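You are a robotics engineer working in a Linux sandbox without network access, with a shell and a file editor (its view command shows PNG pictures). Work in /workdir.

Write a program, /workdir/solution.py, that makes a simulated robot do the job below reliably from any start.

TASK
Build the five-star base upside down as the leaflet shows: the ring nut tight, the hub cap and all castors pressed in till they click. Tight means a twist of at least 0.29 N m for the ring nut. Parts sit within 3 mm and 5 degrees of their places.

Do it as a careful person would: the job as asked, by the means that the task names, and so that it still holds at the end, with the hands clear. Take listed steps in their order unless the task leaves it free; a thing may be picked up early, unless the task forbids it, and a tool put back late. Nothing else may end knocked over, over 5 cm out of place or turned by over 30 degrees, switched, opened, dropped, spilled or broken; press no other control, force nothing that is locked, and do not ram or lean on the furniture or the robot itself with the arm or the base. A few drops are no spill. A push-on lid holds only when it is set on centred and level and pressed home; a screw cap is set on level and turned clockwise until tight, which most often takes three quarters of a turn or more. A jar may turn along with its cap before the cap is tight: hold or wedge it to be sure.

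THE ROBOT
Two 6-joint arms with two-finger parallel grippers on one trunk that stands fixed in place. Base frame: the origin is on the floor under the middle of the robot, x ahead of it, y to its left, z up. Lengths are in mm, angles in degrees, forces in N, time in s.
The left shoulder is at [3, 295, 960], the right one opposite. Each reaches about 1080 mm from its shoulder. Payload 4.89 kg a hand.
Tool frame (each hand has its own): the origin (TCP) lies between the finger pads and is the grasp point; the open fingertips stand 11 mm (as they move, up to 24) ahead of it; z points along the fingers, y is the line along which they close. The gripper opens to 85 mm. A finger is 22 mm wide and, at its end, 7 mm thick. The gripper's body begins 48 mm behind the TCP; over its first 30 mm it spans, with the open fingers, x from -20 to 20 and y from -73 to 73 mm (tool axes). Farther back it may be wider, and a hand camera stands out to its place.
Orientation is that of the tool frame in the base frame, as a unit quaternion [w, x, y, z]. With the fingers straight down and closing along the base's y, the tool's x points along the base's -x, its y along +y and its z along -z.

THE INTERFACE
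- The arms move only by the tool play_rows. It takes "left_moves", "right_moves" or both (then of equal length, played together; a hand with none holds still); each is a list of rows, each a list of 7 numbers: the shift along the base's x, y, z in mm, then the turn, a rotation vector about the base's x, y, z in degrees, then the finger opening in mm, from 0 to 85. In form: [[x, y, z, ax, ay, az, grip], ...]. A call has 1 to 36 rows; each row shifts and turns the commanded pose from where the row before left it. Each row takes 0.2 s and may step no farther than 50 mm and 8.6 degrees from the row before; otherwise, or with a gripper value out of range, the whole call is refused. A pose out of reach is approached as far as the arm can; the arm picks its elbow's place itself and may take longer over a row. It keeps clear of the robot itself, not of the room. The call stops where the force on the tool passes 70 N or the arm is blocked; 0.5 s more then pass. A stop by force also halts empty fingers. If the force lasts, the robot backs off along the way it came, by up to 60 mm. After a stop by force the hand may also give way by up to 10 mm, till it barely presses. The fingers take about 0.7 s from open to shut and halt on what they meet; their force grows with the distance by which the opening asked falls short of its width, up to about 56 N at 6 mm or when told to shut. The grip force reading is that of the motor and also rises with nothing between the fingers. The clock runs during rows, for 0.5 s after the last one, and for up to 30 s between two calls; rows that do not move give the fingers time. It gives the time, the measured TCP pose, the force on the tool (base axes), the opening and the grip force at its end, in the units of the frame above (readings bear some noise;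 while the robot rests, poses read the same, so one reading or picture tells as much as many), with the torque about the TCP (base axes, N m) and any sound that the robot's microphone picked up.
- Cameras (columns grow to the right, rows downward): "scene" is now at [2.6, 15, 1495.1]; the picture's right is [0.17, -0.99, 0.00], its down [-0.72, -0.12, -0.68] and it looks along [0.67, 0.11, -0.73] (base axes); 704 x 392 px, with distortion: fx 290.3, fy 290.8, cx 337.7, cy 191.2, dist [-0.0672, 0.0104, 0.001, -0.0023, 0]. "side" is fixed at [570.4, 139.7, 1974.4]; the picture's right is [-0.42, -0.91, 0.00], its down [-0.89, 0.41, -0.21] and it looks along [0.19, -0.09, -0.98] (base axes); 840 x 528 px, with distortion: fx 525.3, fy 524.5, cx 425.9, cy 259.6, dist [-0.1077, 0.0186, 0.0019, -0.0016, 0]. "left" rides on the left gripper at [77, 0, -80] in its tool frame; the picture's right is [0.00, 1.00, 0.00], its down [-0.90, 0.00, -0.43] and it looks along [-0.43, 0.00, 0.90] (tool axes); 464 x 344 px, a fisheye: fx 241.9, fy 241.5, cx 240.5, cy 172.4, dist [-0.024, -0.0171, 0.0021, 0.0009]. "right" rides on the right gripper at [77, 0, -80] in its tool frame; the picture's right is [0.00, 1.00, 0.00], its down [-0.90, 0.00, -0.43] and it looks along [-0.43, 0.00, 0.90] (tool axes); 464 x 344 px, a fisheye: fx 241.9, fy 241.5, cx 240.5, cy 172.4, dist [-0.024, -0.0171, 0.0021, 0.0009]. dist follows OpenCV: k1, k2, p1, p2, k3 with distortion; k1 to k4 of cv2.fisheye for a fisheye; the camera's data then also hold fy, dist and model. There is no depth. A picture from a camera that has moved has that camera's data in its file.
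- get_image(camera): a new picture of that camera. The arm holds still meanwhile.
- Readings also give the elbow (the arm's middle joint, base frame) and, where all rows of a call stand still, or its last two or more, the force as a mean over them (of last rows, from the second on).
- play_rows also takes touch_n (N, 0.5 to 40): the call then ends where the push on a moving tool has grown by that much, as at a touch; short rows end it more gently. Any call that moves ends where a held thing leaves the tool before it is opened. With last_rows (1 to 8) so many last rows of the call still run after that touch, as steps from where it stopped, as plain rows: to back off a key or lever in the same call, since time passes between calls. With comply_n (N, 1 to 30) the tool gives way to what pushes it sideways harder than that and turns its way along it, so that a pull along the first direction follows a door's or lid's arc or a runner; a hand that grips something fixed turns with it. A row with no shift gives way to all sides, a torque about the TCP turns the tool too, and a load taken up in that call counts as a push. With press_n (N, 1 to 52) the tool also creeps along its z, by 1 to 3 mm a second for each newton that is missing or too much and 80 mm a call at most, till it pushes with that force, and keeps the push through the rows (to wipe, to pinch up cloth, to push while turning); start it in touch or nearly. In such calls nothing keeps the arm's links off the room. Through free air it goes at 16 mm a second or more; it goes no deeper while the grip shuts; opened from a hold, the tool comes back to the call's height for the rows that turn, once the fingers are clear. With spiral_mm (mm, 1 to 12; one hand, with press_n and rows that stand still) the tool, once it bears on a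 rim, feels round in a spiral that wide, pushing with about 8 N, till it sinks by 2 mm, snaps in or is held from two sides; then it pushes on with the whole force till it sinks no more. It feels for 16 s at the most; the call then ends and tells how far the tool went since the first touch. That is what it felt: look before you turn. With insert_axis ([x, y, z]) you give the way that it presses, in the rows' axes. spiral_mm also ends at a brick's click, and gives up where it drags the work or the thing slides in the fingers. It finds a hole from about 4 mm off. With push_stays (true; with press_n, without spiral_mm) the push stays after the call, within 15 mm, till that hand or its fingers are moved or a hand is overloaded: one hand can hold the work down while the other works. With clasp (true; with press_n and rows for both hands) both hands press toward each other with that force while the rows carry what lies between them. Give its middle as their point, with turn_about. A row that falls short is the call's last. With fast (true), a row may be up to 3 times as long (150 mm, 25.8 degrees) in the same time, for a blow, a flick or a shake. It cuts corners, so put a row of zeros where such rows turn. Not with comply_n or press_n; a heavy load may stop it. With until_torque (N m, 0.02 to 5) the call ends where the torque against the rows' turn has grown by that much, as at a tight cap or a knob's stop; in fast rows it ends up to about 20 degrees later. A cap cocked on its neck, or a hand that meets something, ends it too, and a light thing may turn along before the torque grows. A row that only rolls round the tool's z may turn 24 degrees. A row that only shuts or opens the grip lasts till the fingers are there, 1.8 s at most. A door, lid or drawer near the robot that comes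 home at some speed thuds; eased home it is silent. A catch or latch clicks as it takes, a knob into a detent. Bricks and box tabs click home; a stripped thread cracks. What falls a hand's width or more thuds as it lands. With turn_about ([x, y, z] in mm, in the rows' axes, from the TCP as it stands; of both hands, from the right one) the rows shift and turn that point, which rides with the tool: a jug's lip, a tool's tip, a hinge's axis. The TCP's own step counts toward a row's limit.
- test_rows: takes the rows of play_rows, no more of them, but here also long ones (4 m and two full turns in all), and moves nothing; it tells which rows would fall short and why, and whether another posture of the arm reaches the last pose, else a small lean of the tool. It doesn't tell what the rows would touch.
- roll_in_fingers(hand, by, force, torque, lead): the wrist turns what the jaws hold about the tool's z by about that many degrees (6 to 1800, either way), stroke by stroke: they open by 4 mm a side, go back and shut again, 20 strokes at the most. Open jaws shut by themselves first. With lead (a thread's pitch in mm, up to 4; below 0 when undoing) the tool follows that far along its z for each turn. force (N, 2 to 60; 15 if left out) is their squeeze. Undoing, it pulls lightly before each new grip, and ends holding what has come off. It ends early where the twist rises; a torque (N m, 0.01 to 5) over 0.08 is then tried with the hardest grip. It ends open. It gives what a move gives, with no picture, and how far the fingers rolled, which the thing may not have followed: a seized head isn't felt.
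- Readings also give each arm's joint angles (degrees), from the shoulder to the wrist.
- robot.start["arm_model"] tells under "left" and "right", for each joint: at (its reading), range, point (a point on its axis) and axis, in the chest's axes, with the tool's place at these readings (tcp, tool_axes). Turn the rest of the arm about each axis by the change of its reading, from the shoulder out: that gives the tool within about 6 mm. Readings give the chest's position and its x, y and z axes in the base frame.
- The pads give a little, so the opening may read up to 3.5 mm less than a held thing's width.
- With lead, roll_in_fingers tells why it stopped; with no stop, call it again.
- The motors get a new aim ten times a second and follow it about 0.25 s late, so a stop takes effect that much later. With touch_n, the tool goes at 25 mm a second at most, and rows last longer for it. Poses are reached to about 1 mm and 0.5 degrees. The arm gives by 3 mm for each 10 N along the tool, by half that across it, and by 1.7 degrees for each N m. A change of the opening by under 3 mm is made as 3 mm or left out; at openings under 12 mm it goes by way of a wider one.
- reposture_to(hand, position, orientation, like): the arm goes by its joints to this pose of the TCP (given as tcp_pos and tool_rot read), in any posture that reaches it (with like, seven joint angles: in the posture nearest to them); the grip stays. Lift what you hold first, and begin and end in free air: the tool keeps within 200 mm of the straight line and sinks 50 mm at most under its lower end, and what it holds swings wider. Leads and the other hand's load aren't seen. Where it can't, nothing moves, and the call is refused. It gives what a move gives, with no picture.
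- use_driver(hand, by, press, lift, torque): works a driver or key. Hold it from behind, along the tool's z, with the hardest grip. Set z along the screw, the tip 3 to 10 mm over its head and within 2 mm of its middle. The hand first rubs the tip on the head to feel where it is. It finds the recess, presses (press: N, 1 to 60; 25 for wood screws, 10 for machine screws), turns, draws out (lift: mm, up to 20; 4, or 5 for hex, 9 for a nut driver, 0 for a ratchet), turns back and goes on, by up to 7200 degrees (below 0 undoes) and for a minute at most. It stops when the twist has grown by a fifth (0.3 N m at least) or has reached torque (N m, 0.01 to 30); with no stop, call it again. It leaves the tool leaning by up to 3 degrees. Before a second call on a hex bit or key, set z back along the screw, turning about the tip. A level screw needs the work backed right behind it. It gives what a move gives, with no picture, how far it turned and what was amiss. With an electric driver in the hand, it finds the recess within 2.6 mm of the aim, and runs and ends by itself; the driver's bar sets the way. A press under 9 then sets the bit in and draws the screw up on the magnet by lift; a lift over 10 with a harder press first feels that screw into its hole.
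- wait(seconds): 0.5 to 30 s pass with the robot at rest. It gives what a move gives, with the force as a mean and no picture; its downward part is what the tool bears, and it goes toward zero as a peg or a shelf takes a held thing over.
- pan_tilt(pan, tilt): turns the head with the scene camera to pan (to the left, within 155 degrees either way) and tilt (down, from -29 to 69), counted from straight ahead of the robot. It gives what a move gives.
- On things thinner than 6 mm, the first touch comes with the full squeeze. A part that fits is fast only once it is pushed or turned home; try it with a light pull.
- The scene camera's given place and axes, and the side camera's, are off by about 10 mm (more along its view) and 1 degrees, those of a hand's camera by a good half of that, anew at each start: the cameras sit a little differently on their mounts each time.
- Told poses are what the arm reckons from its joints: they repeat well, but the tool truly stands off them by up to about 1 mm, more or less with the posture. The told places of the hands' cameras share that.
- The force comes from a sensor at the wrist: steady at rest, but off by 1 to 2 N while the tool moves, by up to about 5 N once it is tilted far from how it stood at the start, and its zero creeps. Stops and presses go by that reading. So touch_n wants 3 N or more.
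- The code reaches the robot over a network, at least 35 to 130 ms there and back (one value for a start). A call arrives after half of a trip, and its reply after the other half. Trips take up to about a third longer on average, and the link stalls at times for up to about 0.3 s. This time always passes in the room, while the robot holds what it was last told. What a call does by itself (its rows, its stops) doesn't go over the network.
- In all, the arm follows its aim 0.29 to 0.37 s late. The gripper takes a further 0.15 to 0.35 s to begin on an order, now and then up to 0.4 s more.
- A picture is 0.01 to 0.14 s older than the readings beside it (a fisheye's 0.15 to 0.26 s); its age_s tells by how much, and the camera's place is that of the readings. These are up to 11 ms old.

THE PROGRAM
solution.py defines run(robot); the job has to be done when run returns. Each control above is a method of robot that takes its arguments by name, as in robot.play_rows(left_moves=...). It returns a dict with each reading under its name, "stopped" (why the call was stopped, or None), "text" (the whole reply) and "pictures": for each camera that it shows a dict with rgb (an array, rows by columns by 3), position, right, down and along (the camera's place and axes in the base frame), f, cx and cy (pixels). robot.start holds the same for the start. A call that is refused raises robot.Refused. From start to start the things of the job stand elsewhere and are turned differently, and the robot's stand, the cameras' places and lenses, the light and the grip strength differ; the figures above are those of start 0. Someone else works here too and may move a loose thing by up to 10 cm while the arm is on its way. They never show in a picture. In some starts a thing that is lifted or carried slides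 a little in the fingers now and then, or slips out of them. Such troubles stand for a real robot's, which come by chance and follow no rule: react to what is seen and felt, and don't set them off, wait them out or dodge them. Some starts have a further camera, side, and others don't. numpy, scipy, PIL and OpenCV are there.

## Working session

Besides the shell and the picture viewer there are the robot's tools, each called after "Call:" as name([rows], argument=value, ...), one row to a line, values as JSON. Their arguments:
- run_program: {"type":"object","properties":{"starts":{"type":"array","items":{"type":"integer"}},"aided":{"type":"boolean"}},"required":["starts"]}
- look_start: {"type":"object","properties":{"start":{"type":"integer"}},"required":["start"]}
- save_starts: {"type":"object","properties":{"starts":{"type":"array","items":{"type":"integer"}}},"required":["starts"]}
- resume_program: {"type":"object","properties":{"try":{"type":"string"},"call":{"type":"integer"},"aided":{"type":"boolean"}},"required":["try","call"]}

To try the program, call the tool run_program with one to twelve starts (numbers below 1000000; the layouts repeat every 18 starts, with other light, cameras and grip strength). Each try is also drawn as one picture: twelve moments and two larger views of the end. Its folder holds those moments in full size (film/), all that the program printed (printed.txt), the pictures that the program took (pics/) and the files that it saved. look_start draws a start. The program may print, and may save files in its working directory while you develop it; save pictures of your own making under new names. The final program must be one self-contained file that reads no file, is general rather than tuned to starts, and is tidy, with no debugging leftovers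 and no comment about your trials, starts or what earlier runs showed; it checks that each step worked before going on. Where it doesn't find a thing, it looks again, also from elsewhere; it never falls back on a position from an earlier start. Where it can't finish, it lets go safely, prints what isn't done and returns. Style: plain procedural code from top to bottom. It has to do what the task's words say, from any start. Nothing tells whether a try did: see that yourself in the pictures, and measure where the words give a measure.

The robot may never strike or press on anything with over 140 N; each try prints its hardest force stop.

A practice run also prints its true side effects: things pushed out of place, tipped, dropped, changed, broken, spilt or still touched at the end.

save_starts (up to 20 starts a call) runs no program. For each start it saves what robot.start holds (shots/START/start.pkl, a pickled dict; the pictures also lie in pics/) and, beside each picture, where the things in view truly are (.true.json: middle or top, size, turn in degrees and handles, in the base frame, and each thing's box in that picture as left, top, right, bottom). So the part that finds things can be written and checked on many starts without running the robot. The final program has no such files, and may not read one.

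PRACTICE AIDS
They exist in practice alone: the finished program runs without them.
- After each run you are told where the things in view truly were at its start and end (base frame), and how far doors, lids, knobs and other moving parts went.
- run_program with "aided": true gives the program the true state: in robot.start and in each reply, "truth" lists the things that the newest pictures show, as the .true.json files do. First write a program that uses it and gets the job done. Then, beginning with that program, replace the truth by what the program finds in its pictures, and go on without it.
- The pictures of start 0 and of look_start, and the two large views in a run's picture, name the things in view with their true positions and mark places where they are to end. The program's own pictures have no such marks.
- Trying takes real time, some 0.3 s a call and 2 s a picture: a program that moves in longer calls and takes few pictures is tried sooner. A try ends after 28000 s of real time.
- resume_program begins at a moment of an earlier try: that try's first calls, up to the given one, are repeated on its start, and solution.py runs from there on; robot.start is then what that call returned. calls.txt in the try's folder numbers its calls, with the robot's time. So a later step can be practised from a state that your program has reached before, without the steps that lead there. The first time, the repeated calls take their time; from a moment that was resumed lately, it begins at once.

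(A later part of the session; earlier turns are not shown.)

```bash
cd /workdir; cat src/g_building.py src/z_debug.py; cat dev/build.py dev/off.py
```

```text
# ---------------------------------------------------------------------------------- building

ORDER = ("hub", "leg", "plate", "nut", "cap", "bush", "castor")
CLICKING = ("cap", "castor")
# How deep each part goes into its place, and how far the hand stands back to see that place.
FITS = {"leg": (14.6, 0), "plate": (43.5, 75), "nut": (19.3, 45), "cap": (10.5, 35),
        "bush": (20, 10), "castor": (22.1, 0)}
TIGHT = 0.38                                    # N m: the twist asked for, with a good margin


def lay_down(hand, target, doubt=6):
    """Sets the hand's load down on the table, which it may meet sooner or later by the doubt."""
    item, tool = ARMS[hand].load, target @ inverse(ARMS[hand].hold)
    travel(hand, shifted(tool, (10 + doubt) * Z))
    feel_down(hand, tool, doubt, 4)
    release(hand)
    item.pose = at_rest(item).pose


def lay_aside(hand):
    """Sets the hand's load down on a free spot, turned so that it lies as low as it can."""
    arm = ARMS[hand]
    heights = height_maps(surroundings(arm.load))
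    leans = [turn(axis, lean) for axis in (X, Y) for lean in range(-45, 46, 15)]
    ways = [resting(arm.load.kind, turn(Z, yaw) @ lean @ DOWN @ arm.hold[:3, :3], spot)
            for spot, yaw, lean in product(free_spots(heights), range(0, 360, 30), leans)]
    costs = hand_costs(hand, np.array([way.pose for way in ways]) @ inverse(arm.hold),
                       hand_points(arm.wide, round(arm.width)) - 4 * Z, heights)
    costs += [(middle(way)[2] - TOP) / 2 + 50 * (not has_room(way, heights)) for way in ways]
    if not np.isfinite(costs.min()):
        raise RuntimeError(f"there is no room to lay the {arm.load.kind} down")
    lay_down(hand, ways[np.argmin(costs)].pose, 15)


def check_hold(hand, view):
    """Sees how the load lies in the fingers; it may have slid down or tipped in them."""
    arm, item = ARMS[hand], ARMS[hand].load
    axes, rivals = arm.pose[:3, :3], []
    for drop, tip in product((0, 3, 6, 10), (0, 7, -7)):
        pose = turned(shifted(item.pose, -drop * Z), turn(axes[:, 1], tip), arm.pose[:3, 3])
        rival = thing(item.kind, pose)
        score = fit([rival], [view], on_table(), (1.5, 0.8, 0.7, 0.7, 1.5, 0.7), axes)
        rivals.append((score - 0.005 * (drop + abs(tip)), rival.pose))
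    score, pose = max(rivals, key=first)
    trace("hold", round(score, 2), change(arm.hold, inverse(arm.pose) @ pose), np.round([100 * r[0] for r in rivals]))  #DBG
    if score < 0.36:
        raise RuntimeError(f"the {item.kind} has turned in the fingers")
    item.pose, arm.hold = pose, inverse(arm.pose) @ pose


def push_home(hand, kind, tool, spiral):
    """Lowers the load into its place and presses it if it has to click; tells if it is home."""
    def press(force, count, **options):
        play(hand, still(hand, count), press_n=force, insert_axis=[0, 0, -1], **options)
        return (ARMS[hand].pose - tool)[2, 3]

    depth, clicks = FITS[kind][0], ROBOT.clicks
    left = feel_down(hand, tool, 6, 3)
    if left > depth - 5:
        left = press(10, 3, spiral_mm=spiral)
    trace("left", round(left, 1), (ARMS[hand].pose - tool)[:2, 3])  #DBG
    if not -4.5 < left < depth - 3:
        return False
    if kind not in CLICKING:
        short = 8 if kind == "bush" else 3
        return left < short or press(15, 6) < short
    for force in (25, 40, 52, 52):
        if ROBOT.clicks == clicks:
            press(force, 5)
    return ROBOT.clicks > clicks


def install(hand, target):
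    """Puts the hand's load into its place on the base and lets go of it there."""
    arm, item = ARMS[hand], ARMS[hand].load
    depth, back = FITS[item.kind]
    carrier = nearest_seat(item.kind, target)[0]
    seat = inverse(carrier.pose) @ target
    for spiral in (4, 5, 6, 7):
        tool = carrier.pose @ seat @ inverse(arm.hold)
        travel(hand, shifted(tool, (depth + 22) * Z - back * unit(tool[:3, 0] * (1, 1, 0))))
        view = look(hand)
        check_hold(hand, view)
        if not follow_base([view]):
            raise RuntimeError("the base isn't where it was")
        before = carrier.pose  #DBG
        stack = [p for p in base() if length((p.pose - carrier.pose)[:2, 3]) < 5]
        score = (  #DBG
        fit(stack, [view], SCENE.parts, np.divide(FLAT, 3), reaches=(3, 2))
        ); trace("carrier", round(score, 2), change(before, carrier.pose))  #DBG
        tool = carrier.pose @ seat @ inverse(arm.hold)
        travel(hand, shifted(tool, (depth + 7) * Z))
        if push_home(hand, item.kind, tool, spiral):
            item.fitted = item.kind in CLICKING
            release(hand)
            return confirm(hand, item, carrier, seat)
        lift(hand, depth + 25)
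    raise RuntimeError(f"the {item.kind} didn't go into its place")


def confirm(hand, item, carrier, seat):
    """Looks whether a part that was let go sits in its place, and keeps where that is."""
    item.pose = carrier.pose @ seat
    views = look_at(hand, middle(item), ARMS[hand].pose[:3, :3], 165)
    if not follow_base(views):
        raise RuntimeError("the base isn't where it was")
    goal = item.pose = carrier.pose @ seat
    score = fit([item], views, on_table(), (2, 2, 1, 1, 1, 2))
    trace("confirm", round(score, 2), change(goal, item.pose))  #DBG
    if not (item.fitted or score > 0.4 and sits_right(item, goal)):
        raise RuntimeError(f"the {item.kind} doesn't sit right")
    item.pose, item.fitted = goal, True
    fit([item], views, on_table(), np.divide(FLAT, 3), reaches=(3, 2))


def slide_base(site):
    """Draws the hub, with the legs on its pins, over the table to another site."""
    hub = parts("hub")[0]
    choice = choose(hub, plan(hub, site[None], 0))
    if not np.isfinite(choice.cost):
        raise RuntimeError("the hub is out of reach")
    hand, arm = choice.hand, ARMS[choice.hand]
    grasp(hand, hub.pose @ choice.grip.pose, choice.grip)
    start = arm.pose
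    play(hand, rows(hand, start, site @ inverse(hub.pose) @ start, 5, 1.5), touch_n=15)
    for item in base():
        item.pose = level_move(start, arm.pose) @ item.pose
    release(hand)
    if not follow_base(look_at(hand, middle(hub), arm.pose[:3, :3], 260)):
        raise RuntimeError("the base didn't follow the hand")


def advance(kind):
    """Takes the handiest loose part of a kind to its place, or a step nearer to it."""
    if not parts(kind, False) or not parts("hub"):
        raise RuntimeError(f"no loose {kind} is in sight")
    hub = parts("hub")[0]
    site = building_site(hub) if kind in ("hub", "leg") else hub.pose
    if hub.fitted and not np.allclose(site, hub.pose):
        return slide_base(site)
    goals = (site @ [frame(rotation=spoke) for spoke in STAR] if kind == "hub"
             else np.concatenate(vacancies(kind)))
    choice = handiest(parts(kind, False), goals)
    item = choice.item
    for doubt in (0.45 if kind == "castor" else 0.6, 0.33, 0.33):
        hand, like = choice.hand, (choice.pose @ choice.grip.pose)[:3, :3]
        if not np.isfinite(choice.cost):
            hand, like = nearest_hand(middle(item)), DOWN
        sure = inspect(hand, item, like, doubt)
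        choice = handiest([item], goals)
        if sure:
            break
    if not np.isfinite(choice.cost):
        raise RuntimeError(f"there is no way to take the {kind} to its place")
    hand, arm = choice.hand, ARMS[choice.hand]
    grasp(hand, choice.pose @ choice.grip.pose, choice.grip)
    arm.load, arm.hold = item, inverse(arm.pose) @ choice.pose
    if choice.direct and kind != "hub":
        return install(hand, choice.target)
    lay_down(hand, choice.target)
    if choice.direct:
        sure = inspect(hand, item, arm.pose[:3, :3], 0.6)
        item.fitted = sure and length((item.pose - choice.target)[:3, 3]) < 12


def align_legs():
    """Pinches each leg that has swung on its pins back into line."""
    hub = parts("hub")[0]
    hand = nearest_hand(middle(hub))
    views = [view for yaw in (-35, 35) for view in
             look_at(hand, middle(hub), turn(Z, yaw) @ DOWN, 300)]
    if not follow_base(views):
        raise RuntimeError("the base isn't where it was")
    for leg in parts("leg"):
        goal = hub.pose @ nearest_seat("leg", leg.pose)[1]
        score = fit([leg], views, on_table(), FLAT, reaches=(8, 4, 2))
        trace("leg", round(score, 2), change(goal, leg.pose))  #DBG
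        if score > 0.45 and angle_between(leg.pose[:3, 0], goal[:3, 0]) > 1.1:
            pinches = grips_round((150, 0, 22), 9, 26, LEANS[:5], (0, 180))
            heights, points = height_maps(surroundings(leg)), hand_points(50, 26)
            cost, hand, pinch = min(((hand_costs(side, (goal @ pinch.pose)[None], points, heights)[0],
                                      side, pinch) for side, pinch in product(HANDS, pinches)), key=first)
            if np.isfinite(cost):
                grasp(hand, goal @ pinch.pose, Record(width=26, opening=50))
                release(hand)
                leg.pose = goal


def turn_nut(hand, degrees, step, force, **options):
    """Rolls the hand clockwise while it presses; gives the twist that the nut then bears."""
    arm = ARMS[hand]
    row = [0, 0, 0, *map(float, step * arm.pose[:3, 2]), 0]
    play(hand, [row] * int(degrees / step), press_n=force, **options)
    play(hand, still(hand, 3), press_n=force)
    return arm.twist - arm.idle_twist


def tighten():
    """Screws the ring nut down stroke by stroke, till it bears the twist that is asked."""
    align_legs()
    hub, nut = parts("hub")[0], parts("nut")[0]
    place = hub.pose[:3, 3] + (50.5 + fingertip(55)) * Z
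    hand = nearest_hand(place)
    for stroke in range(6):
        grasp(hand, tool_at(hand, place, -Z, 156), Record(width=55, opening=70))
        twist = 0
        for _ in range(15):
            room = roll_of(hand, ARMS[hand].pose) + 160
            if twist < 0.12 and room > 24:
                twist = turn_nut(hand, min(room, 309), 8.5, 8, until_torque=0.18)
            elif 0.12 <= twist < TIGHT and room > 0:
                twist = turn_nut(hand, 2, 1, 20)
        release(hand)
        trace("stroke", stroke, round(twist, 2))  #DBG
        if twist >= TIGHT:
            nut.pose, SCENE.tight = hub.pose @ frame(47.6 * Z), True
            return
    raise RuntimeError("the ring nut doesn't get tight")


def recover(kind):
    """Frees the hands after a mishap and looks the table over."""
    for hand, arm in ARMS.items():
        if arm.opening == 0 and not arm.load:
            release(hand)
        if arm.pose[2, 3] < TOP + 130:
            lift(hand, 70)
        if arm.load and base():
            find_base([look(hand)])
        if arm.load:
            lay_aside(hand)
    if SCENE.surveyed:
        take_stock(kind)


def persist(kind, done, step):
    """Repeats a step till its work is done, recovering from mishaps; tells whether it is."""
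    mishaps, troubled = 0, False
    for _ in range(8 + 4 * COUNTS[kind]):
        if (done() and not troubled) or mishaps > 3 + COUNTS[kind]:
            break
        try:
            if troubled:
                recover(kind)
            troubled = False
            if not done():
                step()
        except (RuntimeError, ROBOT.link.Refused) as mishap:
            print(f"Mishap: {mishap}.")
            trace_mishap(mishap)  #DBG
            mishaps, troubled = mishaps + 1, True
    return done()


def build():
    """Does the steps of the leaflet in their order; gives the first that isn't done."""
    if not persist("hub", lambda: SCENE.surveyed, get_bearings):
        return "finding the parts"
    for kind in ORDER:
        if not persist(kind, lambda: len(parts(kind, True)) == COUNTS[kind], lambda: advance(kind)):
            return f"fitting {COUNTS[kind] - len(parts(kind, True))} {kind}(s)"
        if kind == "nut" and not persist(kind, lambda: SCENE.tight, tighten):
            return "tightening the ring nut"
    return None


def stand_clear(hand):
    """Lets go of what the hand holds and takes it away from the work."""
    arm = ARMS[hand]
    try:
        if arm.load:
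            lay_aside(hand)
        elif arm.opening == 0:
            release(hand)
        travel(hand, PARKS[hand], 85)
    except (RuntimeError, ROBOT.link.Refused) as mishap:
        print(f"Mishap: {mishap}.")
        if arm.load:
            feel_down(hand, shifted(arm.pose, (TOP - arm.pose[2, 3]) * Z))
            release(hand)
        lift(hand, 80)


def run(robot):
    ROBOT.link = robot
    cv2.setNumThreads(1)
    note(robot.start)
    undone = build()
    for hand in sorted(HANDS, key=lambda side: ARMS[side].pose[2, 3]):
        stand_clear(hand)
    print(f"Not done: {undone} and the steps after it." if undone else "The base is built.")
import pickle, time, traceback
np.set_printoptions(suppress=True, precision=1, linewidth=200)
DEBUG = Record(log=None, views=[], t=0)
def trace(*words):
    if DEBUG.log is None: DEBUG.log = open("log.txt", "w")
    print("%6.1f" % DEBUG.t, *words, file=DEBUG.log, flush=True)
def say(it): return '%s %s z%s yaw %.1f' % (it.kind, middle(it).round(1), np.array2string(it.pose[:3, 2], precision=2), heading(it.pose[:3, 0]))
def change(a, b): return 'moved %s %s' % ((b - a)[:3, 3], turn_vector(b[:3, :3] @ a[:3, :3].T))
def trace_reply(hand, moves, options, reply):
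    DEBUG.t = reply["t"]; arm = ARMS[hand]
    extra = [l for l in reply["text"].split("\n") if not l.startswith(("left_", "right_", "chest", "head", "t:", "stopped", "left joints", "right joints", "truth"))]
    trace("   .", hand[0], len(moves), *["%s=%s" % (k[:6], v) for k, v in options.items() if k not in ("insert_axis", "fast")], arm.pose[:3, 3], "lean %.0f roll %.0f" % (angle_between(arm.pose[:3, 2], -Z), roll_of(hand, arm.pose)),
          "F", np.array(reply[hand + "_ft_force"]), "Mz", arm.twist, "w", arm.width, (reply["stopped"] or "").split("): ")[-1][:40], " | ".join(extra)[:150])
def trace_view(view):
    record = dict(vars(view), maps=None, rgb=cv2.imencode(".png", view.rgb)[1], gripper=(view.gripper.pose, ARMS[view.hand].width), mount=dict(MOUNT), wood=dict(WOOD),
                  parts=[(p.kind, p.pose, p.fitted, any(p is a.load for a in ARMS.values())) for p in SCENE.parts], boards=[(b.kind, b.pose) for b in SCENE.boards])
    with open("views.pkl", "ab") as f: pickle.dump(record, f)
    DEBUG.views.append(0); trace("   view", len(DEBUG.views) - 1, view.hand)
DEBUG.mishaps = 0
def trace_mishap(mishap):
    trace("MISHAP", mishap); DEBUG.mishaps += 1
    if DEBUG.mishaps > 6 or DEBUG.t > 1900: raise KeyError("debug abort")
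plain_run = run
def run(robot):
    try: plain_run(robot)
    except Exception:
        trace(traceback.format_exc()); print(traceback.format_exc()[-600:])
    for p in SCENE.parts: trace("end", p.fitted, say(p))
    print("t", DEBUG.t)
import glob,sys,re
final='final' in sys.argv
out=[]
for f in sorted(glob.glob('/workdir/src/*.py')):
    if final and 'z_debug' in f: continue
    s=open(f).read()
    if final: s=''.join(l for l in s.splitlines(True) if not l.rstrip().endswith('#DBG'))
    out.append(s.strip('\n'))
open(sys.argv[-1] if sys.argv[-1].endswith('.py') and len(sys.argv)>1 else '/workdir/solution.py','w').write('\n\n\n'.join(out)+'\n')
import os; os.environ["OMP_NUM_THREADS"]=os.environ["OPENBLAS_NUM_THREADS"]="1"
import glob,pickle,sys,time,cv2; cv2.setNumThreads(1)
for f in sorted(glob.glob('/workdir/src/[a-y]_*.py')): exec(compile(open(f).read(),f,'exec'))
sys.path.insert(0,'/workdir/dev')
from show import mont
from scipy.spatial.transform import Rotation as Rot
np.set_printoptions(suppress=True,linewidth=200,precision=2)
def qR(q): return Rot.from_quat([q[1],q[2],q[3],q[0]]).as_matrix()
def load(run):
    out=[]
    for name,h,r in pickle.load(open(glob.glob(f'/workdir/runs/{run}/shots.pkl')[0],'rb')):
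        v=new_view(h,r['pictures'][h],frame(r[h+'_tcp_pos'],qR(r[h+'_tool_rot'])),r[h+'_gripper_width']); v.name=name; v.truth=r.get('truth',[]); out.append(v)
    return out
def overlay(v,items,others=(),zoom=3,crop=None,found=False,gam=0.75):
    im=cv2.resize((255*(v.rgb/255.)**gam).astype(np.uint8),None,fx=zoom,fy=zoom,interpolation=cv2.INTER_CUBIC)
    for it in items:
        l=outline(v,it,list(others) or items)
        if not len(l.points): continue
        for p,w in zip(project(v,apply(it.pose,l.points)),l.weight):
            cv2.circle(im,tuple(int(x) for x in np.round((p+0.5)*zoom-0.5)),1,(255,0,0) if w==1 else (0,255,0),-1)
    if crop:
        c=(project(v,middle(items[0]))*zoom).astype(int); im=cv2.getRectSubPix(im,(crop,crop),(float(c[0]),float(c[1])))
    return im
def mountvec(h): return np.r_[MOUNT[h][:3,3],turn_vector(MOUNT[h][:3,:3])]
def say(it): return '%s %s z%s yaw %.1f'%(it.kind,middle(it).round(1),it.pose[:3,2].round(2),heading(it.pose[:3,0]))
def truehub(V): 
    t=[t for v in V for t in v.truth if 'hub' in t['name']][0]; return thing('hub',frame([*t['centre'][:2],740],turn(Z,t['yaw']+90)))
def usecal(s):
    c=pickle.load(open('/workdir/tmp/cal.pkl','rb'))[s]; MOUNT.update(c[0]); WOOD.update(c[1])

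import json
def truths(s):
    T={}
    for f in glob.glob(f'/workdir/shots/{s}/pics/*.true.json'):
        d=json.load(open(f))
        for t in (d if isinstance(d,list) else d['things']): T[(t['name'],tuple(t['centre']))]=t
    return list(T.values())
def boxcentre(it):
    c=apply(it.pose,it.shape.corners); return (c.min(0)+c.max(0))/2

def views_of(run):
    out=[]
    with open(f'/workdir/runs/{run}/views.pkl','rb') as f:
        while True:
            try: r=pickle.load(f)
            except EOFError: break
            v=Record(**r); v.rgb=cv2.imdecode(r['rgb'],cv2.IMREAD_COLOR); v.gripper=thing('hand',r['gripper'][0],hand_shape(round(r['gripper'][1]))); out.append(v)
    return out
def restore(v):
    MOUNT.update(v.mount); WOOD.update(v.wood); SCENE.boards=[thing(k,p) for k,p in v.boards]; SCENE.parts=[]
    for k,p,f,h in v.parts:
        it=thing(k,p); it.fitted=f; it.held=h; SCENE.parts.append(it)
def showv(run,idx,cols=3,zoom=1.3,over=True):
    V=views_of(run); ims=[]
    for i in idx:
        restore(V[i]); ims.append(overlay(V[i],SCENE.parts if over and WOOD else [],zoom=zoom))
    mont(ims,cols,labels=idx); return V

VERBOSE=False
def trace(*w):
    if VERBOSE: print(*w)
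def survey_views(s):
    if s<12:
        V=load(f'007_start{s}'); usecal(s); return [v for v in V if v.name=='survey']
    V=views_of(f'010_start{s}'); restore(V[17]); SCENE.parts=[]; return V[:8]
```

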